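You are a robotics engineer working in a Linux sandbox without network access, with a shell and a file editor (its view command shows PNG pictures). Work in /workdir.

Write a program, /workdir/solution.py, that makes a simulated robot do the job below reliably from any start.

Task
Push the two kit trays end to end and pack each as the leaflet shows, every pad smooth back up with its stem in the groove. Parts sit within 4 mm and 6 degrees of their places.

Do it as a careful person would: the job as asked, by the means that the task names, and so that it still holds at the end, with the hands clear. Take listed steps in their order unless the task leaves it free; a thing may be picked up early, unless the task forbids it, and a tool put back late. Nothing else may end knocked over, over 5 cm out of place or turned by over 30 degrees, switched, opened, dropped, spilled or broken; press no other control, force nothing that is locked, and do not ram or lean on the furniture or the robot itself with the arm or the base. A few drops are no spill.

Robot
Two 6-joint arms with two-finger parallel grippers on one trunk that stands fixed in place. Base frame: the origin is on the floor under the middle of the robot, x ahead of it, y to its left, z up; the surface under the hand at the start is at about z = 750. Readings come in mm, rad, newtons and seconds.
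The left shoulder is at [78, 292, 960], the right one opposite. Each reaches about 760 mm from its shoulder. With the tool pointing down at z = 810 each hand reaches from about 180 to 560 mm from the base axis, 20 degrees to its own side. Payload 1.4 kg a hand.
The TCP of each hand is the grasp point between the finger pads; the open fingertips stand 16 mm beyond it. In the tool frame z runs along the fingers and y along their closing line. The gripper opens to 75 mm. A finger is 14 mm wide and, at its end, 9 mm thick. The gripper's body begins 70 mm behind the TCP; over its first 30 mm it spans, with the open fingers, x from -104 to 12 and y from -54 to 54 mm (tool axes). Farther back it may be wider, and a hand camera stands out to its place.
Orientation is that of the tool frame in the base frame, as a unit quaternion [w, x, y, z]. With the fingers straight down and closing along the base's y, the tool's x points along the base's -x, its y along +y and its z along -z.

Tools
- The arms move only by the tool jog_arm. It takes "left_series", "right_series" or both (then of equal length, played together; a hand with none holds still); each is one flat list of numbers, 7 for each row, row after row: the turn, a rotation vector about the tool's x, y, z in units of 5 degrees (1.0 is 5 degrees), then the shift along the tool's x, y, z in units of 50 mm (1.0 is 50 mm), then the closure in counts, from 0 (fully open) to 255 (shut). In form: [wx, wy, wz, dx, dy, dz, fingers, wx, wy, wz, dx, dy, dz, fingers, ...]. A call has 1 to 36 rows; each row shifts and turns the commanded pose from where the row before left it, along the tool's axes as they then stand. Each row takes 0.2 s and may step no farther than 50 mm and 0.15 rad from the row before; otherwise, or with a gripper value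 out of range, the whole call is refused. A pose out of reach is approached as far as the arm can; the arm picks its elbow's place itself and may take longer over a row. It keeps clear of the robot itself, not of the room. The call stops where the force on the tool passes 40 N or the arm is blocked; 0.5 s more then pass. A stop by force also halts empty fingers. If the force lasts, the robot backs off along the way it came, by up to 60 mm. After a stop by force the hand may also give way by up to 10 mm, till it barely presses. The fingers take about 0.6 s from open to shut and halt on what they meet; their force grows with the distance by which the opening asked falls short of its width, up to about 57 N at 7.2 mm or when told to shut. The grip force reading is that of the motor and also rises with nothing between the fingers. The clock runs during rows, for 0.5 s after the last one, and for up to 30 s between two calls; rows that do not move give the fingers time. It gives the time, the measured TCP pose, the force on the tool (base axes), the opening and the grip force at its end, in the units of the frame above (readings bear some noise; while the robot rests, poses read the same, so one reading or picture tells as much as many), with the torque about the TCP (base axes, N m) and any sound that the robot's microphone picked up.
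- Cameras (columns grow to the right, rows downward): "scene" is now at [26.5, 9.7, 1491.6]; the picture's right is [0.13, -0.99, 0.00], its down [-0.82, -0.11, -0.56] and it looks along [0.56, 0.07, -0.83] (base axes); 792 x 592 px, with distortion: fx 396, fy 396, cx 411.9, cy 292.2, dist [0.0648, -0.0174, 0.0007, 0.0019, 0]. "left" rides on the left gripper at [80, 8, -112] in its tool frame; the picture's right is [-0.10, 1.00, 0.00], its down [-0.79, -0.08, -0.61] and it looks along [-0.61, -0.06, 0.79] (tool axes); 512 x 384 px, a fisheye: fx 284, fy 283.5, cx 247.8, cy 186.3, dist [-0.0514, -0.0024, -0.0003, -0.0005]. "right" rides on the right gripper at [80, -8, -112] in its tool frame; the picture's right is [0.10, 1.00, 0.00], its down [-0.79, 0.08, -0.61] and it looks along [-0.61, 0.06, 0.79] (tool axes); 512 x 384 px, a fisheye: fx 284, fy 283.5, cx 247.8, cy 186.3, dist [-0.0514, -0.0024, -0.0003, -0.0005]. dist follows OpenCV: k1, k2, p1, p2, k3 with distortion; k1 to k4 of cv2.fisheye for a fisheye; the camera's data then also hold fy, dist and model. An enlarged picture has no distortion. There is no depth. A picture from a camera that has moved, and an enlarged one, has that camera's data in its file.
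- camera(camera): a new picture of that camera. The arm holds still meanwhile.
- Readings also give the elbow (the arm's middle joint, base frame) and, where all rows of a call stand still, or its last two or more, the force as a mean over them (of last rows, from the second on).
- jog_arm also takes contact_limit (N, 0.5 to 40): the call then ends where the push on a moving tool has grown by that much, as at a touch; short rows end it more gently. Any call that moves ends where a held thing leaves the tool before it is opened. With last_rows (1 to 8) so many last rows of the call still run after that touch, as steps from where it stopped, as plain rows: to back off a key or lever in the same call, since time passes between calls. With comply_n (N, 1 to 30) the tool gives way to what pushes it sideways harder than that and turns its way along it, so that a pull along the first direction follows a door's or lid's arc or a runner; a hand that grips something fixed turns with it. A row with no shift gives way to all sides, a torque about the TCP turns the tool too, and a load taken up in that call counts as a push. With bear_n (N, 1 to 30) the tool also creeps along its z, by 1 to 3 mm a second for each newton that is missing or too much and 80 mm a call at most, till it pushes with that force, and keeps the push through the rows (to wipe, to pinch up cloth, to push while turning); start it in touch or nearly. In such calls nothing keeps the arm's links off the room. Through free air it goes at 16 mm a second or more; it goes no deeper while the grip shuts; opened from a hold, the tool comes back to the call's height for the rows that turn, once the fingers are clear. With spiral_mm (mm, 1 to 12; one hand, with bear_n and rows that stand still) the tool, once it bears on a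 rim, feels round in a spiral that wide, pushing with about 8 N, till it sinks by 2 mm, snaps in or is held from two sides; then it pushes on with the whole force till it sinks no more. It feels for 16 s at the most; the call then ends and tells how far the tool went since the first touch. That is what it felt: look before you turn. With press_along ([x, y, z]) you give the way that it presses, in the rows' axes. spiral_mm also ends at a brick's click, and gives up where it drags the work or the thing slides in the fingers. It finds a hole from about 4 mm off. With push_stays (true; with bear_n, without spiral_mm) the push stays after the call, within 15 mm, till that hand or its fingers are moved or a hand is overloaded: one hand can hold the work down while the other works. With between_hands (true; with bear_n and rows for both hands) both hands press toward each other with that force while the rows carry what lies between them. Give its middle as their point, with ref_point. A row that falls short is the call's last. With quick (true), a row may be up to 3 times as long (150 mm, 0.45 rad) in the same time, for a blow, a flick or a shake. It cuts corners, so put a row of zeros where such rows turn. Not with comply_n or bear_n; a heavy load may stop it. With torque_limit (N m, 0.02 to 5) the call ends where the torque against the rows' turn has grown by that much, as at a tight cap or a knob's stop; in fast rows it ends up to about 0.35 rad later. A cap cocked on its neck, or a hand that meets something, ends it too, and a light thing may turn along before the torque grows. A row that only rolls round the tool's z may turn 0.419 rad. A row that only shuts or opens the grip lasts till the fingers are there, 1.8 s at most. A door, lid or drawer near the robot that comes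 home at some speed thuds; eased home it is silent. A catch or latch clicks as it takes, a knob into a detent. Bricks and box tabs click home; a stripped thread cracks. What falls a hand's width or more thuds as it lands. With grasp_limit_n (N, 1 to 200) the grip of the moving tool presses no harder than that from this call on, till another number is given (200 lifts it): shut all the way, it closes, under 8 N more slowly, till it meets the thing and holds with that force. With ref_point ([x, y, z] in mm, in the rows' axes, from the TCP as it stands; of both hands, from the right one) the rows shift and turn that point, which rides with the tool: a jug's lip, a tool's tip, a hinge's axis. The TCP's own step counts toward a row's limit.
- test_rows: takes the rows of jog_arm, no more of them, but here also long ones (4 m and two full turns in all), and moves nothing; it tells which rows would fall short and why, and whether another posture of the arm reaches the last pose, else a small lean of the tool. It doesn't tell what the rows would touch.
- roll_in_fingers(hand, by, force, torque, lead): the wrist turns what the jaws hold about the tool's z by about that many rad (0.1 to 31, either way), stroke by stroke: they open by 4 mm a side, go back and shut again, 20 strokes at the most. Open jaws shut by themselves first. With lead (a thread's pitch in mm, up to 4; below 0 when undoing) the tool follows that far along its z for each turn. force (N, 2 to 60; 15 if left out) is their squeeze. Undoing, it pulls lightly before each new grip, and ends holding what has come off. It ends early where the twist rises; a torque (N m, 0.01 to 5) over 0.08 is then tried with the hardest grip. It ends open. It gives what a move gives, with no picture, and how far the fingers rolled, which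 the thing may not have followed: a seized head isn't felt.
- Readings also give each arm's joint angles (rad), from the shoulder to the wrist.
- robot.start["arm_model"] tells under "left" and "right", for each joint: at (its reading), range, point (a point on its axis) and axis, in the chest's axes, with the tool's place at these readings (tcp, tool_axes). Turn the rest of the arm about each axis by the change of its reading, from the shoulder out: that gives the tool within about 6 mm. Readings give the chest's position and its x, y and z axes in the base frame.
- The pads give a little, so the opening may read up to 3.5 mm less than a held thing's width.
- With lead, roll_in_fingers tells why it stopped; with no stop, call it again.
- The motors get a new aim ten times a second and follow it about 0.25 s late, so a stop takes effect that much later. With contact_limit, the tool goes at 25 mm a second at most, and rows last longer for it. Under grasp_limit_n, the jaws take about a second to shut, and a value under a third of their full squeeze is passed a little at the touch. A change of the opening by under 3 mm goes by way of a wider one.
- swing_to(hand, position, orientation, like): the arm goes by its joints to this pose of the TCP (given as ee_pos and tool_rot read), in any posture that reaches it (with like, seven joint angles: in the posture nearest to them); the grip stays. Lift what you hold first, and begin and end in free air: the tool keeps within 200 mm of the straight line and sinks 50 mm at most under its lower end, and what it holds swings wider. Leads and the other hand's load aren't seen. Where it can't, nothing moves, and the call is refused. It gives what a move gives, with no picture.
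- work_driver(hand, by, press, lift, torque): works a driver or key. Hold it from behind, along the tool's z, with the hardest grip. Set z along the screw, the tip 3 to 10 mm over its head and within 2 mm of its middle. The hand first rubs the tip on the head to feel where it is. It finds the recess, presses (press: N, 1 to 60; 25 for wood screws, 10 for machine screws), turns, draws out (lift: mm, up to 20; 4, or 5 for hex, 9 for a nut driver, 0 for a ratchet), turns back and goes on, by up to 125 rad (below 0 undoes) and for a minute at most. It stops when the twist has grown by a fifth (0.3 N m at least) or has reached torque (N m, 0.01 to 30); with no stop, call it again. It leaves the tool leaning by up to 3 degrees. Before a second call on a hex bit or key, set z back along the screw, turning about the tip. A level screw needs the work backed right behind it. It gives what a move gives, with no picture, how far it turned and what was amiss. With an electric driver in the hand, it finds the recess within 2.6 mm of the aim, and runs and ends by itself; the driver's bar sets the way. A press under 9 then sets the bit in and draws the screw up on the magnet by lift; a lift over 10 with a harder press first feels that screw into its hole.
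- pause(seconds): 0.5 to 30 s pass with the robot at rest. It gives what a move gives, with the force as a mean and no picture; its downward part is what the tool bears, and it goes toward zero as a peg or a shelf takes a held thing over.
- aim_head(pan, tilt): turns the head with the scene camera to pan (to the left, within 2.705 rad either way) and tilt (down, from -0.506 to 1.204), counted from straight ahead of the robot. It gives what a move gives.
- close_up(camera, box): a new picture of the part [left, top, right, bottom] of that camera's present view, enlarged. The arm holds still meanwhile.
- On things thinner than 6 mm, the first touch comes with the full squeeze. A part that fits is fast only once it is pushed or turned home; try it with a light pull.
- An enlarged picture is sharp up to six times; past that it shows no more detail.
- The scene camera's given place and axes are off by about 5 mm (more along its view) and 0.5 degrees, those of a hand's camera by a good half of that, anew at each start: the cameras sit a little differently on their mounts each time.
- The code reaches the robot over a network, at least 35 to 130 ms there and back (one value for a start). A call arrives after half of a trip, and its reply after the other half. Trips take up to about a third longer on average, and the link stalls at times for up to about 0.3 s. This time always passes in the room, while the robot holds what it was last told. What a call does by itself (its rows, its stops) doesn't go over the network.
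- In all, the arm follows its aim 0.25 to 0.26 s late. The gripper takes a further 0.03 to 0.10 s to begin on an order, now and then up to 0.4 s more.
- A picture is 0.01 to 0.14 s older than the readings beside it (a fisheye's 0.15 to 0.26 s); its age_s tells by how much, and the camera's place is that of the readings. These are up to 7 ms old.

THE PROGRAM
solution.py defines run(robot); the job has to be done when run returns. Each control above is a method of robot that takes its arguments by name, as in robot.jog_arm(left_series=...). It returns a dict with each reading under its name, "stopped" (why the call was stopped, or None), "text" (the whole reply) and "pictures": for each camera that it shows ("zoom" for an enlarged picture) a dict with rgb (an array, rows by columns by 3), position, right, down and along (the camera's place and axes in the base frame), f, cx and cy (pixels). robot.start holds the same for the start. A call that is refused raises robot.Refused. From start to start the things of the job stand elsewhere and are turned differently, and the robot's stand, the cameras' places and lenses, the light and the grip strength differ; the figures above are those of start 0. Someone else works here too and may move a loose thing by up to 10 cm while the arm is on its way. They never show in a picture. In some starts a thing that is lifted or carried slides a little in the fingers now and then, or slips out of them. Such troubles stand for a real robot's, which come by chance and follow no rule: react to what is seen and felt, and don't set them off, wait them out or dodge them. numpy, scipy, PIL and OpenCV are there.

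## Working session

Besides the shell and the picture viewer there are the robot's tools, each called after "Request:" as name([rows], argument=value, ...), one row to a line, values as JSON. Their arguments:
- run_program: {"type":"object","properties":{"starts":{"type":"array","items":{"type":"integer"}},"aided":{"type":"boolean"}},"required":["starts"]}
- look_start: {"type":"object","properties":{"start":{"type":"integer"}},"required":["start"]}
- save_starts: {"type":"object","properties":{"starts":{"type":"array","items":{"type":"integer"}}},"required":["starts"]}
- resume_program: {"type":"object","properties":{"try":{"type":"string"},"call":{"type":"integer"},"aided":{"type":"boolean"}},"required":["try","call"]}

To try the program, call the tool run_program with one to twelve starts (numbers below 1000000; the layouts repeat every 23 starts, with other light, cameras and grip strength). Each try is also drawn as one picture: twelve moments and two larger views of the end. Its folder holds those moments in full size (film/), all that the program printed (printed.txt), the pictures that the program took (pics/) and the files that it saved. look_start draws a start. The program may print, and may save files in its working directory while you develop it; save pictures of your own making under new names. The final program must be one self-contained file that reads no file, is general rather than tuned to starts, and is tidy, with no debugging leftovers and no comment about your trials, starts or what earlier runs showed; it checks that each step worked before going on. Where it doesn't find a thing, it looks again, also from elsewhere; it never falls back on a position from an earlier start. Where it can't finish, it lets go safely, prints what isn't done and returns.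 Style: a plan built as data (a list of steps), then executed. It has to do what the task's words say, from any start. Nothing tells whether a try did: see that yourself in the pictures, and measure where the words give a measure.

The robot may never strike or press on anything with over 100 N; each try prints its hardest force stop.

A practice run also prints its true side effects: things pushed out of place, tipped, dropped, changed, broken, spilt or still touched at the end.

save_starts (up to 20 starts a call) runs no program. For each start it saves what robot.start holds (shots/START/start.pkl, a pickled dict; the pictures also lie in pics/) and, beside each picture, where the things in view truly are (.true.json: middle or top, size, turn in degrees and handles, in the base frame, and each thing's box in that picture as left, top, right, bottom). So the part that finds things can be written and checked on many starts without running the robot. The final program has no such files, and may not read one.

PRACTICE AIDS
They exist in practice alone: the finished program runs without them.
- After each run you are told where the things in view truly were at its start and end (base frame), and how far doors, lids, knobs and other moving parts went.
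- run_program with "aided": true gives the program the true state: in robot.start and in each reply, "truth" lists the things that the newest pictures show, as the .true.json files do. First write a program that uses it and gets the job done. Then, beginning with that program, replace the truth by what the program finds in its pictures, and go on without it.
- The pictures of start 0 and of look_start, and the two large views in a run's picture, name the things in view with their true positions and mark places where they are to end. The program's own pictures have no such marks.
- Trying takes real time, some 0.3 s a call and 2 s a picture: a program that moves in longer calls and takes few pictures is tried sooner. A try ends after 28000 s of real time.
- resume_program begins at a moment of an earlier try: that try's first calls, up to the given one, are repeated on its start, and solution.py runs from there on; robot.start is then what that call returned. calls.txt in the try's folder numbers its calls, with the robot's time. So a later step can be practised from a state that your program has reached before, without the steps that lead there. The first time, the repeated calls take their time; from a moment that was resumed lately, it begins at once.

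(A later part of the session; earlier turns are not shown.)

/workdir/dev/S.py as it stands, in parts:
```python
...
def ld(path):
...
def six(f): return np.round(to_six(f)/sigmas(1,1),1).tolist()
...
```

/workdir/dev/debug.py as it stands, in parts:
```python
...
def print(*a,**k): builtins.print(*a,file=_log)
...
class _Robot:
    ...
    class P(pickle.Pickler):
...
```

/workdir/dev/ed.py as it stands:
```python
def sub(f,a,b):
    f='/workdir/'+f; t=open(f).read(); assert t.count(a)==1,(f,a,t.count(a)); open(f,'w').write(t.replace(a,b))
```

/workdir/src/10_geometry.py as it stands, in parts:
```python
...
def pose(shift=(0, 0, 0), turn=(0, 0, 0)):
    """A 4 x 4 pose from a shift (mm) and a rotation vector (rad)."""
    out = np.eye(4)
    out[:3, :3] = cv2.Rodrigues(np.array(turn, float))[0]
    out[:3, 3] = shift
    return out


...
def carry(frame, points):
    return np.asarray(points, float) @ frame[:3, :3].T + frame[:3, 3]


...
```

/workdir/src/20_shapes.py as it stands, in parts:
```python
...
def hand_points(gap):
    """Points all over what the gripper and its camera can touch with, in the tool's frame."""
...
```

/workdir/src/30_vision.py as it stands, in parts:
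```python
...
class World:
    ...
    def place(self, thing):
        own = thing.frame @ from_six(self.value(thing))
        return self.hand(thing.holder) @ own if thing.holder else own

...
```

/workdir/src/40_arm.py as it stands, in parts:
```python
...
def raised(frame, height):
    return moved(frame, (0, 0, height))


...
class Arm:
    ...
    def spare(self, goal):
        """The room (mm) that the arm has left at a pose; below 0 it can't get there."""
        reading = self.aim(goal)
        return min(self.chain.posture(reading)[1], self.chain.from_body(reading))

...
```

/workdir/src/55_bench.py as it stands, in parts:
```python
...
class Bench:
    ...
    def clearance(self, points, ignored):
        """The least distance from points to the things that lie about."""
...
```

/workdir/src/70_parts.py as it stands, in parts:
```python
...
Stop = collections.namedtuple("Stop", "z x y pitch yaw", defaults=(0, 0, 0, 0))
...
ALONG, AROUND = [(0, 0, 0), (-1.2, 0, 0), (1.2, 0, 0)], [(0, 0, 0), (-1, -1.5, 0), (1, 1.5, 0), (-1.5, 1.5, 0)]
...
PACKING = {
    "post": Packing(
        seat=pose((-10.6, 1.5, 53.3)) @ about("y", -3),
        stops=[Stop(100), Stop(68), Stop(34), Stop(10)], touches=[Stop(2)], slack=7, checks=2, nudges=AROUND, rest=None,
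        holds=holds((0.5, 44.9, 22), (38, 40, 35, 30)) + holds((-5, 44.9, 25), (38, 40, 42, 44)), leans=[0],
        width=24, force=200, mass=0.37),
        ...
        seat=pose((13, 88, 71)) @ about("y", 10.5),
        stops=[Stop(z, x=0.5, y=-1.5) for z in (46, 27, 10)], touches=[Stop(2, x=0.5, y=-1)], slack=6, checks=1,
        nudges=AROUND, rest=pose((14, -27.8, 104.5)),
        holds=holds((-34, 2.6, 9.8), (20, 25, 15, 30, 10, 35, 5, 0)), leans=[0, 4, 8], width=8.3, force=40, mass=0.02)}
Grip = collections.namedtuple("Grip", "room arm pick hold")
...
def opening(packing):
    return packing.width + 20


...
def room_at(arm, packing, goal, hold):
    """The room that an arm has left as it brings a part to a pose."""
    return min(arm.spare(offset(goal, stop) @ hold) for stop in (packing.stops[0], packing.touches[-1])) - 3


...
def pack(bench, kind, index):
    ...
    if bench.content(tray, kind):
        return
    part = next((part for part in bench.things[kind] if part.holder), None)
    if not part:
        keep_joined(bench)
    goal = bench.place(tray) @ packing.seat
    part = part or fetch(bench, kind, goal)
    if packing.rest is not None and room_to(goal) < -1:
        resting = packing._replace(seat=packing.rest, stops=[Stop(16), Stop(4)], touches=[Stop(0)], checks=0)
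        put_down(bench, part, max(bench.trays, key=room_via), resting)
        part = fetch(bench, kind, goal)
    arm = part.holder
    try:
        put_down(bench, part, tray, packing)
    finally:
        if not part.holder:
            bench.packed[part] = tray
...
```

View /workdir/v/above.png

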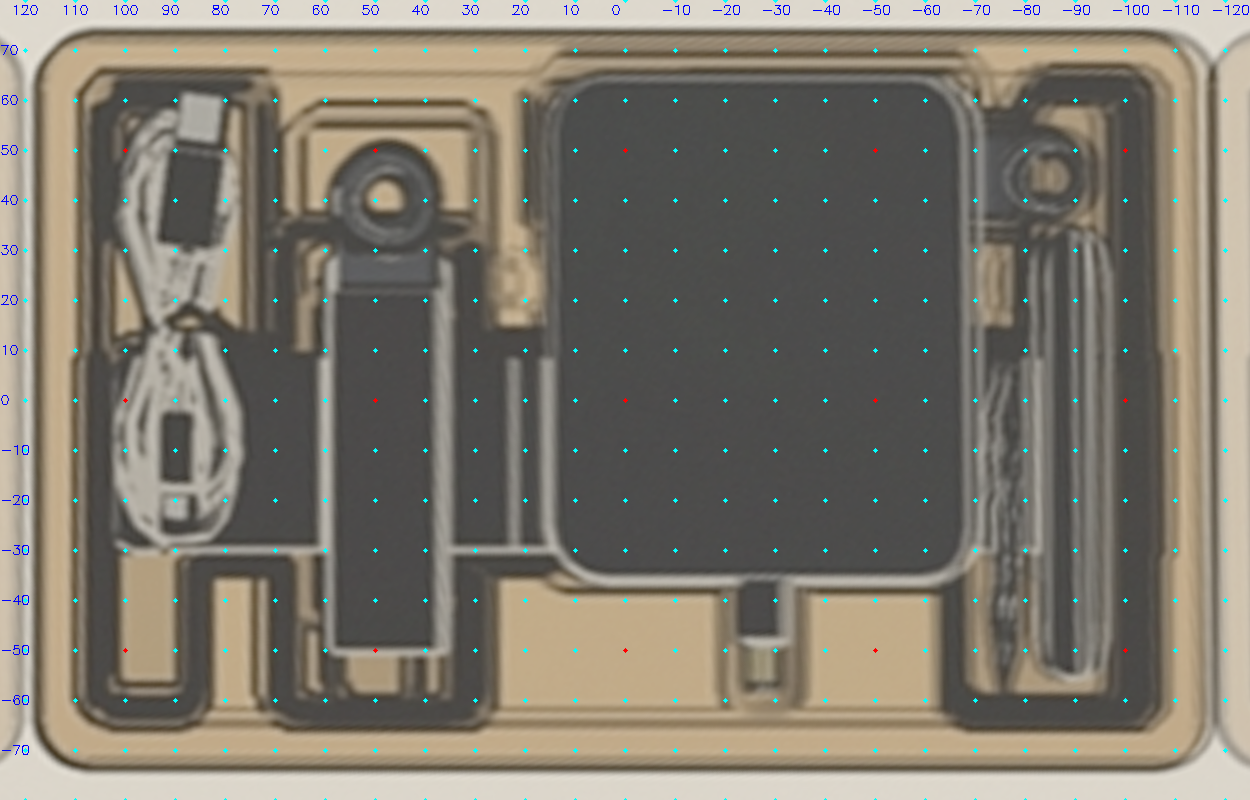

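```bash
cd /workdir/dev; python - <<'EOF'
from ed import sub
sub('src/70_parts.py','''        stops=[Stop(z, x=0.5, y=-1.5) for z in (46, 27, 10)], touches=[Stop(2, x=0.5, y=-1)], slack=6, checks=1,
        nudges=AROUND, rest=pose((14, -27.8, 104.5)),
        holds=holds((-34, 2.6, 9.8), (20, 25, 15, 30, 10, 35, 5, 0)), leans=[0, 4, 8], width=8.3, force=40, mass=0.02)}''','''        stops=[Stop(46, x=1.2), Stop(33, x=1.2)], touches=[Stop(29.5, x=1.2, y=0.3)], slack=5, checks=2,
        nudges=AROUND, rest=pose((14, -27.8, 104.5)),
        holds=holds((-3, 0.5, 3.5), (20, 25, 15, 30, 10, 35, 5, 0)), leans=[0, 4, 8], width=17, force=25, mass=0.02)}''')
sub('src/70_parts.py','stops=[Stop(16), Stop(4)], touches=[Stop(0)], checks=0','stops=[Stop(16), Stop(5)], touches=[Stop(1.5)], checks=0')
EOF
cd ..; grep -h -B3 -A3 "held thing left" runs/*/log.txt | cut -c1-200 | head -70
```

```text
  settle r x3 [-0.2, 0.4, 0.5, 0.2, -0.1, 0.0]
  settle r x4 [0.4, 0.4, -0.2, -0.0, 0.0, 0.1]
  settle r x2 [-0.6, -0.2, -0.5, 0.1, 0.3, -0.1]
  STOPPED stopped in row 1 (right hand): the held thing left the tool; the commanded pose is now the measured one
  REPLY 128 stopped in row 1 (right hand) the held thing left the tool; the commanded pose is now the measured one
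TROUBLE the right arm was stopped (stopped in row 1 (right hand): the held thing left the tool; the commanded pose is now the measured one)
FAILED probe
not done probe
  MOVED call 130 kit cable bundle [ 422. -440.  764.] -> [ 431. -408.  764.] yaw -102.0 tilt 0 z [756.0, 773.0]
--
  settle r x1 [-0.7, 0.5, 0.4, -0.0, -0.0, 0.1]
  open 0: gap 24.5 force 50.0 hand moved [-0.1, -0.2, -0.7, -0.2, 0.0, -0.2]
  lifted gap 24.5 F [ 0.   0.1 -5.1] lead [ -4.9 -19.5  -4.7  11.1  -7.    3.2] bias [-1.7 -5.8  3.6  0.9 -0.9 -2.2] band [ 3.6 12.2  8.7  8.6  5.6  5.5]
  STOPPED stopped in row 13 (right hand): the held thing left the tool; the commanded pose is now the measured one
  REPLY 141 stopped in row 13 (right hand) the held thing left the tool; the commanded pose is now the measured one
pack a post into the right tray: the right arm was stopped (stopped in row 13 (right hand): the held thing left the tool; the commanded pose is now the measured one)
  open 6: gap 5.9 force 0.1 hand moved [2.4, 0.8, 0.4, 0.0, -0.1, -0.1]
  MOVED call 144 kit tray [ 376. -165.  801.] -> [ 352. -168.  801.] yaw -88.0 tilt 0 z [750.0, 853.0]
  MOVED call 144 kit post [ 568. -246.  804.] -> [ 467. -185.  800.] yaw -177.0 tilt 92 z [738.0, 863.0]
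--
  v153 s cable 2: True 0.62/0.61 L282 d=[-0.0, -0.0, 0.0, 0.2, 0.0, -0.0]
  v154 s pouch 1: True 0.98 L85 d=[0.0, 0.2, -0.0, 0.4, -0.0, -0.0]
  v154 s pouch 2: True 0.94 L85 d=[-0.0, 0.2, -0.0, 0.4, -0.0, -0.0]
  STOPPED stopped in row 17 (right hand): the held thing left the tool; the commanded pose is now the measured one
  SOUND heard: thud
  REPLY 414 heard thud
  REPLY 414 stopped in row 17 (right hand) the held thing left the tool; the commanded pose is now the measured one
pack a link into the left tray: the right arm was stopped (stopped in row 17 (right hand): the held thing left the tool; the commanded pose is now the measured one)
  SOUND heard: thud
  REPLY 415 heard thud
  open 6: gap 5.9 force 0.0 hand moved [-0.1, -0.3, -0.0, 0.0, -0.0, -0.1]
--
  v214 s tray 1: True 0.47/0.95 L528 d=[-0.0, 0.1, 0.0, -0.0, 0.0, 0.0]
    belief cable true [ 11.   76.7 132. ] belief err [-4.6  0.5  2.2] yaw 0.0 tilt 11 z [114. 149.]
pack a cable into the right tray: cable 2 is not seen in the fingers
  STOPPED stopped in row 14 (right hand): the held thing left the tool; the commanded pose is now the measured one
  SOUND heard: thud
  REPLY 595 heard thud
  REPLY 595 stopped in row 14 (right hand) the held thing left the tool; the commanded pose is now the measured one
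pack a cable into the right tray: the right arm was stopped (stopped in row 14 (right hand): the held thing left the tool; the commanded pose is now the measured one)
  open 6: gap 6.0 force 0.0 hand moved [0.9, 2.5, -0.0, 0.2, -0.0, 0.4]
  MOVED call 598 kit cable bundle [441. -50. 882.] -> [ 187. -224.    8.] yaw -152.0 tilt 0 z [0.0, 17.0]
  v215 s tray 1: True 0.79/0.91 L752 d=[0.0, 0.1, -0.0, 0.0, -0.0, 0.0]
--
 GAUGE r 1,-1,-1 p23.5 y-0 l0 true 1,-1,-0 p24 y0 l0
  settle r x4 [0.6, -0.5, 1.2, 0.2, -0.2, -0.0]
  settle r x4 [-0.6, -0.2, 0.6, -0.1, 0.1, -0.1]
  STOPPED stopped in row 2 (right hand): the held thing left the tool; the commanded pose is now the measured one
  REPLY 427 stopped in row 2 (right hand) the held thing left the tool; the commanded pose is now the measured one
straighten the right pouch: the right arm was stopped (stopped in row 2 (right hand): the held thing left the tool; the commanded pose is now the measured one)
  v139 s tray 1: True 0.90 L752 d=[0.0, -0.0, -0.0, -0.0, 0.0, -0.0]
  v139 s tray 2: True 0.88 L752 d=[-0.0, -0.0, -0.0, 0.0, 0.0, -0.0]
  v140 s cable 1: True 0.79 L296 d=[-0.0, 0.0, 0.0, 0.0, 0.1, 0.0]
--
 GAUGE r 1,-2,-1 p22.0 y-0 l1 true 1,-2,-0 p24 y1 l0
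  settle r x2 [0.3, -0.3, -1.0, -0.1, 0.1, 0.2]
  settle r x1 [0.4, 0.3, 0.7, -0.0, 0.1, -0.0]
  STOPPED stopped in row 1 (right hand): the held thing left the tool; the commanded pose is now the measured one
  REPLY 442 stopped in row 1 (right hand) the held thing left the tool; the commanded pose is now the measured one
straighten the right pouch: the right arm was stopped (stopped in row 1 (right hand): the held thing left the tool; the commanded pose is now the measured one)
FAILED straighten the right pouch
== 13 pack a cable into the left tray call 442 t 568 real 1034
 pick cable 1 right room 17 at [459.5, -346.2, 756.0, 0.2, 0.1, -90.0] grip [-1.9, 0.5, 20.9, 0.0, -20.0, 0.0]
--
  settle l x1 [0.4, -0.4, 1.0, -0.1, -0.1, 0.1]
  open 0: gap 24.3 force 50.1 hand moved [-0.1, -0.2, -0.3, -0.1, 0.0, -0.0]
  lifted gap 0.0 F [ 0.  -0.6 -2.1] lead [-2.3 -0.8 20.2 19.  -1.7 -2.7] bias [ 0.3  9.6 13.8  9.   2.3 -0.6] band [ 3.9 12.   9.3  7.9  6.8  6.2]
  STOPPED stopped in row 2 (left hand): the held thing left the tool; the commanded pose is now the measured one
  REPLY 139 stopped in row 2 (left hand) the held thing left the tool; the commanded pose is now the measured one
pack a post into the left tray: the left arm was stopped (stopped in row 2 (left hand): the held thing left the tool; the commanded pose is now the measured one)
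```

```bash
cd /workdir; grep -n -v "^  v\|settle\|hand in thing" runs/059_start7/log.txt | sed -n '/== 4/,$p' | cut -c1-200 | head -50; grep -n "VISION\|admit" runs/059_start7/log.txt | cut -c1-160 | head -30
```

```text
133:== 4 pack a post into the right tray call 128 t 163 real 290
134: pick post 2 right room 20 at [504.4, -192.6, 801.0, -0.1, 3.3, 0.2] grip [-1.4, 44.9, 39.4, 0.0, -30.0, 0.0]
139:  open 0: gap 24.3 force 50.0 hand moved [-0.5, -1.1, -1.1, -0.2, 0.2, -0.0]
140:  lifted gap 24.3 F [ 0.3 -0.1 -5.7] lead [ -7.2 -23.8  15.1  -0.2  -8.   -1.4] bias [-3.9 -9.1 17.7 -8.1  0.3 -5.1] band [ 4.5 13.4  9.7  7.4  6.7  4.5]
145:    belief post true [ -3.    0.9 182. ] belief err [-0.7 -0.5 -1.2] yaw -143.0 tilt 89 z [134. 230.]
151:    belief post true [ -3.    1.9 155. ] belief err [-0.9 -0.7 -0.6] yaw 172.0 tilt 90 z [106. 204.]
156:  press r x1 [0.7, 0.4, 0.4, -0.0, -0.1, 0.1] F [-0.7  0.8 -0.9]
161:    belief post true [-1.1  4.  57. ] belief err [-0.5 -1.2 -0.2] yaw 175.0 tilt 90 z [  9. 106.]
162:  release at [1.8, 1.2, 1.7, 0.2, -2.2, 0.3] F [-0.7  0.8 -0.9]
163:    before post true [-1.1  4.  57. ] belief err [-0.5 -1.2 -0.2] yaw 175.0 tilt 90 z [  9. 106.]
164:    after post true [-0.1  4.  55. ] belief err [-3.1 -2.5 -0.3] yaw -24.0 tilt 90 z [  9. 101.]
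165:  open 29: gap 29.4 force 0.1 hand moved [1.7, -0.4, 0.6, -0.2, -0.6, 0.2]
171: PACKED post 2 off [3.5, 1.9, -1.3, 0.3, -1.6, -0.5] tray [321.6, -127.0, 750.4, 0.1, 0.0, -1.8]
172:    packed post true [-0.1  4.  55. ] belief err [ 0.4 -0.7 -1.2] yaw -1.0 tilt 90 z [  9. 101.]
173:== 5 pack a link into the left tray call 158 t 202 real 360
174:pack a link into the left tray: there is no grip that takes link 1 to its tray
185:pack a link into the left tray: there is no grip that takes link 1 to its tray
196:pack a link into the left tray: there is no grip that takes link 1 to its tray
207:pack a link into the left tray: there is no grip that takes link 1 to its tray
218:pack a link into the left tray: there is no grip that takes link 1 to its tray
219:FAILED pack a link into the left tray
220:== 6 pack a link into the right tray call 179 t 209 real 411
221: pick link 2 right room 21 at [257.5, -479.1, 756.0, 0.5, 0.2, -2.1] grip [0.0, -4.1, 26.2, -7.9, -7.9, -89.8]
226:  open 0: gap 17.8 force 38.8 hand moved [-0.3, 0.5, -1.3, 0.2, 0.1, 0.1]
227:  lifted gap 17.8 F [ 0.4  0.  -1.9] lead [ -2.5  -7.1 -11.5   7.5  -1.2   2.2] bias [-0.9  3.6 -2.3 -1.5  0.8  2.6] band [ 5.2 11.2  9.4  7.7  7.4  4.7]
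232:    belief link true [ 44.7 -40.2 142. ] belief err [ 0.9 -0.5 -0.3] yaw -90.0 tilt 1 z [133. 151.]
238:    belief link true [ 44.7 -39.2 117. ] belief err [ 0.8 -1.4 -0.1] yaw -90.0 tilt 0 z [109. 126.]
241:  press r x3 [-1.6, 0.1, 1.5, -0.1, 0.3, 0.2] F [-1.1 -0.5  4.3]
246:    belief link true [ 44.7 -41.2  95. ] belief err [-0.3 -0.2  0.8] yaw -90.0 tilt 1 z [ 87. 104.]
247:  press r x3 [-0.3, 1.0, 1.1, -0.0, 0.2, 0.1] F [-2.1 -1.6  0.8]
252:    belief link true [ 45.7 -40.2  96. ] belief err [-0.1 -0.4  0.7] yaw -90.0 tilt 1 z [ 87. 105.]
253:  release at [0.8, -0.1, 14.7, 0.2, 0.5, 0.2] F [-2.1 -1.6  0.8]
254:    before link true [ 45.7 -40.2  96. ] belief err [-0.1 -0.4  0.7] yaw -90.0 tilt 1 z [ 87. 105.]
255:  MOVED call 208 kit link arm [ 379. -169.  846.] -> [ 380. -170.  832.] yaw -91.0 tilt 0 z [823.0, 840.0]
256:    after link true [ 44.7 -41.2  82. ] belief err [-0.   0.7  0. ] yaw -90.0 tilt 0 z [73. 90.]
257:  open 22: gap 21.8 force 0.1 hand moved [-0.8, 1.9, 0.3, 0.3, -0.2, 0.3]
263: PACKED link 2 off [0.0, 1.1, 3.4, 1.9, 2.3, 0.8] tray [320.7, -127.4, 750.2, 0.2, 0.1, -1.8]
264:    packed link true [ 44.7 -41.2  82. ] belief err [0.3 1.5 3.4] yaw -90.0 tilt 0 z [74. 90.]
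265:== 7 pack a pad into the left tray call 212 t 252 real 514
266: pick pad 2 left room 23 at [347.1, 337.5, 784.0, -0.2, 0.5, -11.2] grip [-63.0, 0.0, 19.6, 0.0, -12.0, 0.0]
271:  open 0: gap 7.7 force 49.6 hand moved [-0.4, -0.0, -0.3, 0.0, 0.1, -0.0]
272:  lifted gap 7.7 F [ 0.4 -0.5 -1.6] lead [ -0.4  -9.4 -10.6   9.4  -1.9  -8.7] bias [ 2.   2.2 -4.2  4.1 -1.4 -4.9] band [ 3.6 11.2  8.1  6.2  6.5  5.1]
277:    belief pad true [  1.5 -26.  146. ] belief err [-0.6 -0.5 -0.5] yaw -91.0 tilt 6 z [135. 157.]
283:    belief pad true [  1.5 -29.  123. ] belief err [ 0.2 -0.6 -0. ] yaw -91.0 tilt 7 z [112. 135.]
286:  press l x1 [0.8, -0.5, 1.4, -0.2, -0.1, -0.0] F [-0.6 -0.3  1.1]
287:  press l x1 [0.1, 0.3, 1.3, -0.2, -0.2, -0.1] F [-2.5  1.5 -1.7]
288:  press l x2 [0.2, 0.2, 1.6, -0.1, -0.1, -0.2] F [ 2.2 -1.7  1.4]
289:  release at [2.3, -0.0, 4.1, -0.1, 2.4, -0.2] F [ 2.2 -1.7  1.4]
290:    before pad true [  5.5 -25.9 103. ] belief err [-0.  -1.9  0.5] yaw -90.0 tilt 2 z [ 96. 109.]
291:    after pad true [  5.5 -25.9  99. ] belief err [-2.5 -1.9 -0. ] yaw -90.0 tilt 0 z [ 95. 103.]
2:  v2 admit tray 1 True [338.8, 83.7, 750.0, 0.0, -0.0, 0.1]
3:  v3 admit tray 2 True [361.2, -225.8, 750.0, 0.0, -0.0, -0.9]
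4:  v5 admit post 1 True [512.1, 53.1, 800.0, -0.3, 0.8, 0.1]
5:VISION missed 1 post head
6:  v7 admit post 2 True [533.8, -183.5, 800.6, -0.1, 0.4, 0.7]
7:  v9 admit pad 1 True [498.2, 305.7, 783.7, -0.4, 0.3, -15.7]
8:  v10 admit pad 2 True [357.5, 341.0, 783.7, -0.3, 0.3, -10.7]
9:  v12 admit link 1 True [322.0, -479.0, 755.9, 0.4, -0.1, -4.6]
10:  v13 admit link 2 True [274.1, -476.1, 756.0, 0.3, -0.0, -1.7]
11:  v15 admit cable 1 True [373.2, -483.9, 756.0, -0.3, -0.3, -95.7]
12:  v16 admit cable 2 True [425.0, -511.9, 756.0, -0.4, -0.6, 75.3]
13:  v18 admit pouch 1 True [527.6, -492.5, 756.0, 0.3, -0.2, -94.0]
14:  v19 admit pouch 2 True [477.7, -489.0, 756.0, 0.2, -0.1, -94.2]
```

```bash
cd /workdir; sed -n '15,40p;173,184p' runs/059_start7/log.txt | cut -c1-130; ls dev; head -c 1200 runs/059_start7/truth.jsonl
```

```text
  v20 r right hand: True 0.96 L188 d=[0.6, -2.3, 1.3, 0.0, 0.1, 0.1]
  v20 r tray 2: True 0.99 L688 d=[25.3, 4.2, 1.3, -0.0, -4.3, 0.7]
  v20 r tray 1: True 1.00 L512 d=[-0.4, 0.2, 0.3, 0.1, 0.0, 0.1]
  v21 r right hand: True 1.00 L196 d=[0.0, -0.0, 0.0, 0.0, 0.0, 0.0]
  v21 r tray 2: True 1.00 L580 d=[1.5, 1.6, 0.1, 0.3, -0.2, -0.0]
  v21 r tray 1: None 0.00 L0 d=[0.0, 0.0, 0.0, 0.0, 0.0, 0.0]
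  v22 r right hand: True 1.00 L216 d=[-0.0, -0.0, -0.0, -0.0, 0.0, 0.0]
  v22 r tray 2: True 0.96 L752 d=[-1.6, 1.5, 5.7, 0.1, -0.4, -0.2]
  v22 r tray 1: True 0.98 L440 d=[0.4, -0.1, -0.2, -0.1, 0.1, -0.1]
  v23 l left hand: True 0.88 L160 d=[-4.5, -0.1, 3.4, 0.1, -0.1, -0.1]
  v23 l tray 1: True 0.99 L692 d=[26.9, -5.9, 4.5, 0.3, -3.3, 1.7]
  v23 l tray 2: True 0.96 L580 d=[0.2, 0.3, -2.7, 0.5, 0.3, 0.1]
  v24 l left hand: True 1.00 L128 d=[-0.1, 0.1, 0.4, -0.0, -0.0, -0.0]
  v24 l tray 1: True 1.00 L608 d=[-0.7, 0.4, 0.4, 0.1, -0.1, -0.2]
  v24 l tray 2: True 0.92 L104 d=[0.0, 0.0, -0.0, 0.0, 0.0, 0.0]
  v25 l left hand: True 0.98 L212 d=[-0.1, -0.0, 0.0, 0.0, -0.0, -0.0]
  v25 l tray 1: True 0.98 L752 d=[2.7, -0.1, 0.1, -0.3, -0.5, 0.3]
  v25 l tray 2: True 0.88 L536 d=[0.7, 0.0, 0.0, 0.0, 0.0, 0.1]
== 1 turn the trays the same way round call 45 t 64 real 127
  v26 s tray 2: True 0.85 L752 d=[0.1, 0.1, -0.1, 0.0, -0.0, 0.0]
  v26 s tray 1: True 0.83 L276 d=[0.0, 0.0, 0.0, -0.0, 0.0, 0.0]
== 2 push the trays end to end call 46 t 64 real 129
  v27 s tray 2: True 0.85 L752 d=[0.0, 0.1, -0.0, 0.0, -0.0, 0.0]
  v27 s tray 1: True 0.83 L276 d=[0.0, 0.0, 0.0, -0.0, 0.0, 0.0]
  v28 s tray 2: True 0.85 L752 d=[0.0, 0.0, -0.0, 0.0, -0.0, 0.0]
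  v28 s tray 1: True 0.83 L276 d=[0.0, 0.0, 0.0, 0.0, 0.0, 0.0]
== 5 pack a link into the left tray call 158 t 202 real 360
pack a link into the left tray: there is no grip that takes link 1 to its tray
  v69 s tray 2: True 0.81 L752 d=[-0.0, 0.1, -0.0, 0.0, -0.0, 0.0]
  v69 s tray 1: True 0.71/0.89 L752 d=[0.1, 0.0, -0.2, -0.0, -0.0, -0.1]
  v70 s pad 1: True 0.95 L390 d=[0.1, 0.1, -0.1, -0.0, 0.0, 0.0]
  v70 s pad 2: True 0.95 L387 d=[0.0, 0.1, -0.1, -0.0, 0.0, 0.0]
  v71 s link 1: True 0.99 L272 d=[0.0, -0.0, -0.0, 0.1, -0.1, 0.0]
  v71 s link 2: True 0.96 L270 d=[0.0, 0.1, -0.0, 0.1, 0.0, 0.0]
  v72 s cable 1: True 0.84 L292 d=[0.0, 0.0, 0.0, 0.1, -0.2, -0.1]
  v72 s cable 2: True 0.66 L326 d=[0.0, -0.1, -0.0, -0.4, -0.0, 0.0]
  v73 s pouch 1: True 0.99 L83 d=[-0.0, 0.1, -0.0, 0.3, 0.0, -0.0]
  v73 s pouch 2: True 1.00 L82 d=[0.0, 0.1, -0.0, 0.2, 0.0, -0.1]
S.py
acc.py
base.py
build.py
bundle.py
bundle2.py
c_ori.py
cab4.pkl
cal8.pkl
cal8.py
cam.py
cloud.npy
debug.py
ed.py
eyes.pkl
eyes2.pkl
f_cab.py
f_cab2.py
f_cab3.py
f_cab4.py
f_fing.py
f_fing2.py
f_fing3.py
f_link.py
f_link2.py
f_post.py
fing.pkl
fit0.py
fit1.py
fuse.py
go.sh
hist.py
hy.py
kerr.py
kin.py
lay.py
leaf.py
leaf2.py
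leaf3.py
leaf4.py
leaf5.py
leaf6.py
lg.sh
lib0.py
m_why.py
mock.py
mvs.py
ori.pkl
p_cem.py
p_fit.py
padrel.pkl
ph.py
ph2.py
places.py
planviews.py
post.pkl
pt.sh
pv2.py
pv3.py
pvw.py
reach.py
reach2.py
reach3.py
reach4.py
shp.py
slices.py
st.sh
sum.py
t1.pkl
t1.py
t2.py
t3.py
t4.py
t_fric.py
t_load.py
t_search.py
topcmp.py
tours.txt
trk.py
tv.py
v15.pkl
views0.pkl
views1.pkl
x_body.py
x_cab.py
x_cfg.py
x_fric.py
x_lash.py
x_open.py
x_pouch.py
x_pouch2.py
x_pre.py
x_probe.py
x_probe2.py
x_probe3.py
x_push.py
x_survey.py
x_tamp.py
[4, 10.3, [["kit post", [518.0, 49.0, 804.0], 0.0, 90, [753.0, 854.0]], ["kit link arm", [272.0, -480.0, 764.0], -92.0, 0, [756.0, 772.0]], ["kit charging pad", [347.0, 339.0, 788.0], -101.0, 0, [784.0, 792.0]], ["kit screw pouch", [477.0, -494.0, 771.0], -94.0, 90, [756.0, 786.0]], ["kit cable bundle", [370.0, -487.0, 764.0], -96.0, 0, [756.0, 773.0]], ["kit tray", [360.0, -229.0, 801.0], -91.0, 0, [750.0, 853.0]], ["kit post", [518.0, -196.0, 804.0], 0.0, 90, [753.0, 854.0]], ["kit link arm", [320.0, -483.0, 764.0], -95.0, 0, [756.0, 772.0]], ["kit charging pad", [488.0, 305.0, 788.0], -106.0, 0, [784.0, 792.0]], ["kit screw pouch", [526.0, -498.0, 771.0], -94.0, 90, [756.0, 786.0]], ["kit cable bundle", [420.0, -513.0, 764.0], 74.0, 0, [756.0, 773.0]], ["kit tray", [338.0, 80.0, 801.0], -90.0, 0, [750.0, 853.0]], ["small parts board", [392.0, -489.0, 759.0], -94.0, 0, [750.0, 768.0]], ["pad rest", [418.0, 322.0, 767.0], -104.0, 0, [750.0, 784.0]]], [[74.7, [200.4, -558.8, 997.2, 70.5, 151.2, -8.7]], [75.3, [198.3, 557.3, 997.0, -70.1, 151.0, 8.9]]]]
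[5, 10.3, [["kit post", [518.0, 49.0, 804.0], 0.0, 90, [753.0, 854.0]], ["kit link arm", [272.0, -480.0, 764.0], -92.0, 0, [756.0, 
```

```bash
cd /workdir; cat dev/S.py dev/m_why.py | head -60; grep -n "MOVED\|== \|admit" runs/059_start7/log.txt | cut -c1-150 | sed -n 12,40p; cat src/10_geometry.py | sed -n 75,200p
```

```text
import sys,glob,pickle,json,time,os
sys.path.insert(0,'/workdir/dev')
for _f in sorted(glob.glob('/workdir/src/*.py')): exec(compile(open(_f).read(),_f,'exec'))
from cam import load,tile,save
np.set_printoptions(precision=2,suppress=True,linewidth=170)
class Stub:
    def __init__(s,start,side,pic):
        s.side=side; s.chain=Chain(start,side); s.read(start); s.load=0
        s.mount=inverse(s.chain.forward(s.angles))@View(pic).given
    def read(s,r): s.angles=np.array(r[s.side+'_joint angles'])[Chain.JOINTS]
    def weight(s,a): return s.chain.weight(a,0)
def draw(view,items,gam=.6,scale=1,color=(255,0,0)):
    im=(255*(view.rgb/255.)**gam).astype('u1')
    if scale!=1: im=cv2.resize(im,None,fx=scale,fy=scale,interpolation=cv2.INTER_CUBIC)
    im=np.ascontiguousarray(im)
    for k,(shape,rel) in enumerate(items):
        if carry(rel,shape.middle)[2]<20: continue
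        px=edges(view,shape,rel,[o for j,o in enumerate(items) if j!=k])[1]
        for p in px: cv2.circle(im,tuple((((p+.5)*scale-.5)*16).astype(int)),14,color,-1,cv2.LINE_AA,4)
    return im
def drawworld(w,view,**k): return draw(view,[(t.shape,w.relative(view,t)) for t in w.things],**k)
def ortho(v,rel,o,ex,ey,ur,vr,S=6,gam=.6,grid=5):
    U,V=np.meshgrid(np.arange(ur[0],ur[1],1/S),np.arange(vr[1],vr[0],-1/S)); P=np.array(o)+U[...,None]*np.array(ex)+V[...,None]*np.array(ey)
    uv=v.pixels(carry(rel,P)).astype('f4'); im=(255*(cv2.remap(v.rgb,uv[...,0],uv[...,1],cv2.INTER_CUBIC)/255.)**gam).astype('u1')
    if grid:
      for u in range(int(ur[0]//grid*grid),int(ur[1]),grid):
        for w in range(int(vr[0]//grid*grid),int(vr[1]),grid): cv2.circle(im,(int((u-ur[0])*S),int((vr[1]-w)*S)),1,(255,0,0) if u==0 or w==0 else (255,255,0) if u%25==0 or w%25==0 else (0,255,255),-1)
    return im
def ld(path):
    G=globals()
    class U(pickle.Unpickler):
        def persistent_load(s,k): return None if k=='@robot' else G[k]
        def find_class(s,m,n): return G[n] if n in G and not m.startswith('numpy') else super().find_class(m,n)
    b=U(open('/workdir/runs/'+path,'rb')).load()
    for a in b.arms:
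        if not isinstance(a.load,tuple): a.load=NO_LOAD
        c=a.chain; c.twists=np.zeros((6,4,4)); c.twists[:,:3,:3]=np.cross(np.eye(3),c.axes[:,None]); c.twists[:,:3,3]=np.cross(c.points,c.axes)
    return b
def six(f): return np.round(to_six(f)/sigmas(1,1),1).tolist()
def resid(v,shape,rel,others=()):
    pts,px,n,j=edges(v,shape,rel,list(others)); scale=v.focal[0]/np.linalg.norm(carry(rel,pts),axis=1)
    gap,c=nearest_edge(v.tone(shape.tone),px,n,max(3,round(1.2*scale.mean()))); return pts,gap/scale,c
def pic(run,name,arm=None):
    v=View(load(f'/workdir/runs/{run}/pics/{name}'),arm)
    if arm: arm.reading=v.given@inverse(arm.mount); arm.angles=arm.chain.posture(arm.reading)[0]
    return v
from mock import *
import mock
def why(b,kind,idx,tilts,rolls=(0,)):
    P=PACKING[kind]; goal=b.place(b.trays[idx])@P.seat; pts=hand_points(opening(P)); print('tray',six(b.place(b.trays[idx])))
    for part in b.things[kind]:
        if part in b.packed: continue
        src=b.place(part); print('src',six(src))
        for arm in b.arms:
            row=[]
            for tilt in tilts:
                h=pose(P.corner)@about('y',-tilt)@DOWN@pose((-7,0,-16))
                row.append(f"{tilt}:{min(arm.spare(raised(src@h,z)) for z in (0,20)):.0f}/{min(arm.spare(offset(goal,s)@h) for s in P.stops+P.touches):.0f}/{2*clearance(b.world,carry(src@h,pts),part):.0f}")
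            print(' ',arm.side,' '.join(row))
class Done(Exception): pass
13:  v18 admit pouch 1 True [527.6, -492.5, 756.0, 0.3, -0.2, -94.0]
14:  v19 admit pouch 2 True [477.7, -489.0, 756.0, 0.2, -0.1, -94.2]
33:== 1 turn the trays the same way round call 45 t 64 real 127
36:== 2 push the trays end to end call 46 t 64 real 129
93:== 3 pack a post into the left tray call 97 t 122 real 224
133:== 4 pack a post into the right tray call 128 t 163 real 290
173:== 5 pack a link into the left tray call 158 t 202 real 360
220:== 6 pack a link into the right tray call 179 t 209 real 411
255:  MOVED call 208 kit link arm [ 379. -169.  846.] -> [ 380. -170.  832.] yaw -91.0 tilt 0 z [823.0, 840.0]
265:== 7 pack a pad into the left tray call 212 t 252 real 514
300:== 8 pack a pad into the right tray call 241 t 290 real 595
335:== 9 pack a pouch into the left tray call 274 t 329 real 676
365:== 10 pack a pouch into the right tray call 303 t 377 real 751
def wrapped(degrees):
    return (degrees + 180) % 360 - 180


def frame_of(axes, position):
    """A pose from three measured axes (rows) and a position."""
    left, _, right = np.linalg.svd(np.array(axes, float).T)
    out = pose(position)
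    out[:3, :3] = left @ right
    return out


def quaternion_pose(position, quaternion):
    w, vector = quaternion[0], np.array(quaternion[1:], float)
    size = np.linalg.norm(vector) + 1e-12
    return pose(position, vector / size * 2 * math.atan2(size, w))


def sigmas(shift, degrees):
    """Six standard deviations from shifts in mm and turns in degrees."""
    return np.r_[np.broadcast_to(shift, 3), np.broadcast_to(degrees, 3) * DEG]


# ---------------------------------------------------------------- kinematics

Load = collections.namedtuple("Load", "mass centre")
NO_LOAD = Load(0.0, (0, 0, 0))


class Chain:
    """The six joints of one arm."""

    JOINTS = [0, 1, 3, 4, 5, 6]

    def __init__(self, start, side):
        model = start["arm_model"][side]
        chest = frame_of(start["chest axes"], start["chest position"])
        self.rest = np.array(model["at"])[self.JOINTS]
        self.range = np.array(model["range"])[self.JOINTS]
        self.points = carry(chest, np.array(model["point"])[self.JOINTS])
        self.axes = np.array(model["axis"])[self.JOINTS] @ chest[:3, :3].T
        self.axes /= np.linalg.norm(self.axes, axis=1, keepdims=True)
        self.tool = chest @ frame_of(model["tool_axes"], model["tcp"])
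        self.twists = np.zeros((6, 4, 4))
        self.twists[:, :3, :3] = np.cross(np.eye(3), self.axes[:, None])
        self.twists[:, :3, 3] = np.cross(self.points, self.axes)

    def links(self, angles):
        """The tool's pose, and a point on and the direction of each joint's axis."""
        turn = (angles - self.rest)[:, None, None]
        steps = np.eye(4) + np.sin(turn) * self.twists + (1 - np.cos(turn)) * (self.twists @ self.twists)
        frames = np.array(list(itertools.accumulate(steps, np.matmul)))
        points, axes = (np.einsum("nij,nj->ni", frames[:, :3, :3], each) for each in (self.points, self.axes))
        return frames[-1] @ self.tool, points + frames[:, :3, 3], axes

    def forward(self, angles):
        return self.links(angles)[0]

    def jacobian(self, goal):
        """How the tool shifts and turns with each joint, at a pose."""
        tool, points, axes = self.links(self.posture(goal)[0])
        return np.vstack([np.cross(axes, tool[:3, 3] - points).T, axes.T])

    def weight(self, angles, load, own=True):
        """The rough torque of gravity (N m) on each joint from a load, and from the arm's own mass."""
        tool, points, axes = self.links(angles)
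        masses = [(load.mass, carry(tool, load.centre), 6)]
        if own:
            masses += [(0.9, (points[1] + points[2]) / 2, 2), (0.9, (points[2] + points[3]) / 2, 3),
                       (0.4, points[3], 3), (0.4, points[4], 4), (0.9, carry(tool, (-35, 0, -100)), 6)]
        torque = np.zeros(6)
        for mass, centre, joints in masses:
            lever = centre - points[:joints]
            torque[:joints] += mass * 9.81e-3 * (lever[:, 0] * axes[:joints, 1] - lever[:, 1] * axes[:joints, 0])
        return torque

    def posture(self, goal):
        """Joint angles with the elbow up for a pose, and the reach (mm) that is left to spare."""
        wrist, pointing = carry(goal, (-44, 0, -166)) - self.points[0], goal[:3, 2]
        swing = math.atan2(wrist[1], wrist[0])
        outward, sideways = carry(about("z", -swing / DEG), pointing)[:2]
        pitch = math.atan2(outward, -pointing[2])
        reach = math.hypot(wrist[0], wrist[1]) - 20 - 74 * math.sin(pitch)
        rise = wrist[2] - 41 + 74 * math.cos(pitch)
        span = math.hypot(reach, rise)
        bend = math.acos(np.clip((264 ** 2 + 252.2 ** 2 - span ** 2) / (2 * 264 * 252.2), -1, 1))
        upper = math.atan2(reach, rise) - math.asin(252.2 * math.sin(bend) / min(span, 516.2))
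        lower = upper + math.pi - bend
        mirror = np.sign(self.axes[0, 2])
        angles = np.array([mirror * swing, upper, math.pi + 0.24 - bend, math.pi - 0.24 - pitch - lower,
                           math.pi / 2 - mirror * math.asin(sideways), 0.0])
        tool, _, axes = self.links(angles)
        angles[5] = heading(inverse(tool) @ goal) * DEG * np.sign(axes[5] @ tool[:3, 2])
        to_stops = np.minimum(angles - self.range[:, 0], self.range[:, 1] - angles).min()
        return angles, min(516 - span, 200 * to_stops)

    def from_body(self, goal):
        """How far (mm) the hand's camera stays from the robot's trunk and from its own shoulder."""
        x, y, z = camera = carry(goal, (80, 0, -112))
        return min(max(x - 192, z - 873, abs(y) - 450), math.hypot(*(camera - self.points[0])[:2]) - 80)

    def within_reach(self, goal):
        """A pose, kept off the joints' stops and the body and drawn in as far as is needed."""
        for _ in range(25):
            angles, spare = self.posture(goal)
            allowed = np.clip(angles, *(self.range + (0.04, -0.04)).T)
            outward = (goal[:3, 3] - self.points[0]) * (1, 1, 0)
            outward /= np.linalg.norm(outward)
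            if spare < 5 and (allowed != angles).any():
                goal = moved(goal, turn=difference(self.forward(allowed), self.forward(angles))[3:])
            elif spare < 5:
                goal = moved(goal, -6 * outward)
            elif self.from_body(goal) < 5:
                goal = moved(goal, 5 * outward + (0, 0, 3))
            else:
                break
        return goal
```

```bash
cd /workdir/dev; cat > m_why2.py <<'EOF'
from S import *
b=ld(sys.argv[1]); kind=sys.argv[2]; idx=int(sys.argv[3]); P=PACKING[kind]
for ts in b.things.values():
    for t in ts: t.__dict__.setdefault('failed_picks',[]); t.shape=t.kind.shape
goal=b.place(b.trays[idx])@P.seat; print('goal',six(goal)); pts=hand_points(opening(P))
def row(part,src,goal,tag):
    for arm in b.arms:
        print(' ',tag,arm.side,' '.join(f"{min(arm.spare(raised(src@h,z)) for z in (0,20))-3:.0f}/{room_at(arm,P,goal,h):.0f}/{2*b.clearance(carry(src@h,pts),part):.0f}" for h in P.holds))
for part in b.things[kind]:
    if part in b.packed: continue
    src=b.place(part); print(part.name,six(src)); row(part,src,goal,'direct')
    if P.rest is not None:
        for t in b.trays: r=b.place(t)@P.rest; row(part,src,r,'to rest'); row(part,r,goal,'from rest')
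    break
EOF
python m_why2.py 059_start7/state_5_158.pkl link 1 | cut -c1-260
```

```text
goal [369.7, 66.8, 824.1, -0.0, 0.0, -1.3]
link 1 [305.6, -482.7, 756.0, 0.4, 0.0, -5.0]
  direct right -24/36/22 124/-83/21 -36/53/22 125/-90/22 -48/70/22 126/-97/23 -13/19/23 122/-77/20 -61/88/22 128/-105/22 -2/3/22 121/-71/19 -74/105/22 129/-113/22 -87/122/22 124/-122/22 -101/139/21 119/-134/22
  direct left -311/-41/22 -280/111/21 -332/-51/22 -259/123/22 -353/-61/22 -238/135/23 -290/-32/23 -301/100/20 -373/-71/22 -218/146/22 -269/-24/22 -322/88/19 -392/-83/22 -197/157/22 -411/-94/22 -177/169/22 -429/-106/21 -158/173/22
  to rest right -24/102/22 124/-35/21 -36/94/22 125/-48/22 -48/85/22 126/-60/23 -13/110/23 122/-23/20 -61/86/22 128/-73/22 -2/117/22 121/-11/19 -74/87/22 129/-86/22 -87/87/22 124/-98/22 -101/88/21 119/-111/22
  to rest left -311/-135/22 -280/11/21 -332/-140/22 -259/29/22 -353/-146/22 -238/48/23 -290/-131/23 -301/-6/20 -373/-152/22 -218/67/22 -269/-126/22 -322/-24/19 -392/-158/22 -197/81/22 -411/-164/22 -177/82/22 -429/-170/21 -158/82/22
  from rest right 91/36/38 -35/-83/38 85/53/37 -48/-90/37 85/70/36 -60/-97/36 99/19/38 -23/-77/38 86/88/35 -73/-105/35 106/3/38 -11/-71/38 87/105/34 -85/-113/34 87/122/32 -98/-122/32 88/139/31 -110/-134/31
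  from rest left -135/-41/38 16/111/38 -140/-51/37 34/123/37 -146/-61/36 53/135/36 -131/-32/38 -2/100/38 -152/-71/35 73/146/35 -126/-24/38 -20/88/38 -158/-83/34 81/157/34 -164/-94/32 82/169/32 -170/-106/31 82/173/31
  to rest right -24/58/22 124/-121/21 -36/77/22 125/-126/22 -48/83/22 126/-132/23 -13/40/23 122/-116/20 -61/83/22 128/-138/22 -2/22/22 121/-111/19 -74/84/22 129/-145/22 -87/84/22 124/-151/22 -101/84/21 119/-157/22
  to rest left -311/-66/22 -280/104/21 -332/-77/22 -259/95/22 -353/-87/22 -238/90/23 -290/-56/23 -301/112/20 -373/-98/22 -218/90/22 -269/-46/22 -322/106/19 -392/-109/22 -197/91/22 -411/-120/22 -177/92/22 -429/-131/21 -158/92/22
  from rest right 64/36/38 -121/-83/38 83/53/37 -126/-90/37 83/70/36 -132/-97/36 46/19/38 -116/-77/38 83/88/35 -138/-105/35 27/3/38 -111/-71/38 84/105/34 -144/-113/34 84/122/32 -151/-122/32 84/139/31 -157/-134/31
  from rest left -66/-41/38 93/111/38 -77/-51/37 89/123/37 -87/-61/36 90/135/36 -56/-32/38 101/100/38 -98/-71/35 90/146/35 -46/-24/38 108/88/38 -109/-83/34 91/157/34 -120/-94/32 92/169/32 -131/-106/31 92/173/31
```

```bash
cd /workdir/dev; cat mock.py
```

```text
"""kinematic mock: perfect vision, ideal joints"""
from S import *
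import sys,traceback
G=globals()
def things_of(n):
    out=[]
    for f in glob.glob(f'/workdir/shots/{n}/pics/*.true.json'):
        for t in json.load(open(f))['things']:
            if not any(u['name']==t['name'] and u['centre']==t['centre'] for u in out): out.append(t)
    return out
MID={'tray':(0,0,51),'post':(7.5,0,1),'link':(0,0,8),'pad':(-11,0,4),'pouch':(0,0,15),'cable':(3.5,1.7,8.5)}
NAME={'tray':'kit tray','post':'kit post','link':'kit link arm','pad':'kit charging pad','pouch':'kit screw pouch','cable':'kit cable bundle'}
def frame(kind,t):
    h=t['yaw']+(90 if kind in('tray','link','pad') else 0)
    f=flat(*t['centre'],h)@pose(-np.array(MID[kind],float)); f[2,3]=KINDS[kind].height; return f
class Robot:
    class Refused(Exception): pass
    def __init__(s,n): s.start=pickle.load(open(f'/workdir/shots/{n}/start.pkl','rb')); s.T=things_of(n); s.rows=0; s.calls=0; s.low=[]
    def aim_head(s,**k): pass
    def camera(s,camera): return s.start
LOG=[]
def send(self,commands,**o):
    r=self.robot; r.rows+=len(commands)+1; r.calls+=1
    for c in commands:
        sp=self.chain.posture(c)[1]
        if sp<-3: LOG.append(f'path short {self.side} {sp:.0f} at {c[:3,3].round()}'); break
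    self.command=self.reading=commands[-1]; self.angles=self.chain.posture(self.reading)[0]
    self.gap=75*(1-self.closure/255)
    if 'grasp_limit_n' in o: self.gap=WIDTH[0]-.5 if WIDTH[0]!=0 else 5
    elif self.closure>254 and any(t.holder is self and t.kind for t in self.world.things): self.gap=WIDTH[0]-.5
WIDTH=[0]
Arm.send=send; Arm.droop=lambda s,r:np.zeros(6); Friction.lead=lambda s,w:np.zeros(6); Friction.learn=lambda *a:None; Friction.way=lambda s,l:np.zeros(6)
Sight.look=lambda s,arm,*things:[True]*len(things)
def find(s,things,*a,**k):
    kind=things[0].kind
    for th,t in zip(things,[t for t in s.robot.T if t['name']==NAME[kind.name]]): s.world.put(th,frame(kind.name,t),kind.spread)
    return [t for t in things if t.frame is None]
Sight.find=find
_pick=pick_up; _push=push
def pick_up(bench,part,grip,*a):
    WIDTH[0]=PACKING[part.kind.name].width
    LOG.append(f'{part.kind.name}:{grip.arm.side[0]}{grip.room:.0f}/{-to_six(grip.hold@inverse(DOWN)@about("z",0))[4]/DEG:.0f}'); return _pick(bench,part,grip,*a)
def push(*a):
    LOG.append('p'); return _push(*a)
_gp=gauge_pouch; _n=[0]
def gauge_pouch(*a):
    WIDTH[0]=6; p=_gp(*a); _n[0]+=1; return p if _n[0]%2 else 13
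import S; S.gauge_pouch=gauge_pouch; S.pick_up=pick_up; S.push=push
def one(n,hook=None):
    LOG.clear(); r=Robot(n); b=Bench(r)
    for i,st in enumerate(PLAN):
        if hook: hook(b,i)
        try: st.action(b,*st.arguments)
        except AttributeError: LOG.append('skip'); continue
        except Trouble as e:
            tb=traceback.extract_tb(sys.exc_info()[2]); LOG.append(f'\n   FAIL {st.what}: {e} @'+'>'.join(f'{f.name}:{f.lineno}' for f in tb[1:-1])+'\n')
            if i<3: break
            for t in b.world.things[:]:
                if t.holder and t.kind: b.world.drop(t); b.packed[t]=b.trays[st.arguments[-1]]
            b.use(None)
    print(n,'calls',r.calls,'rows',r.rows,' '.join(LOG),flush=True); return b
if __name__=='__main__':
    for n in (map(int,sys.argv[1:]) if sys.argv[1:] else range(23)): one(n)
```

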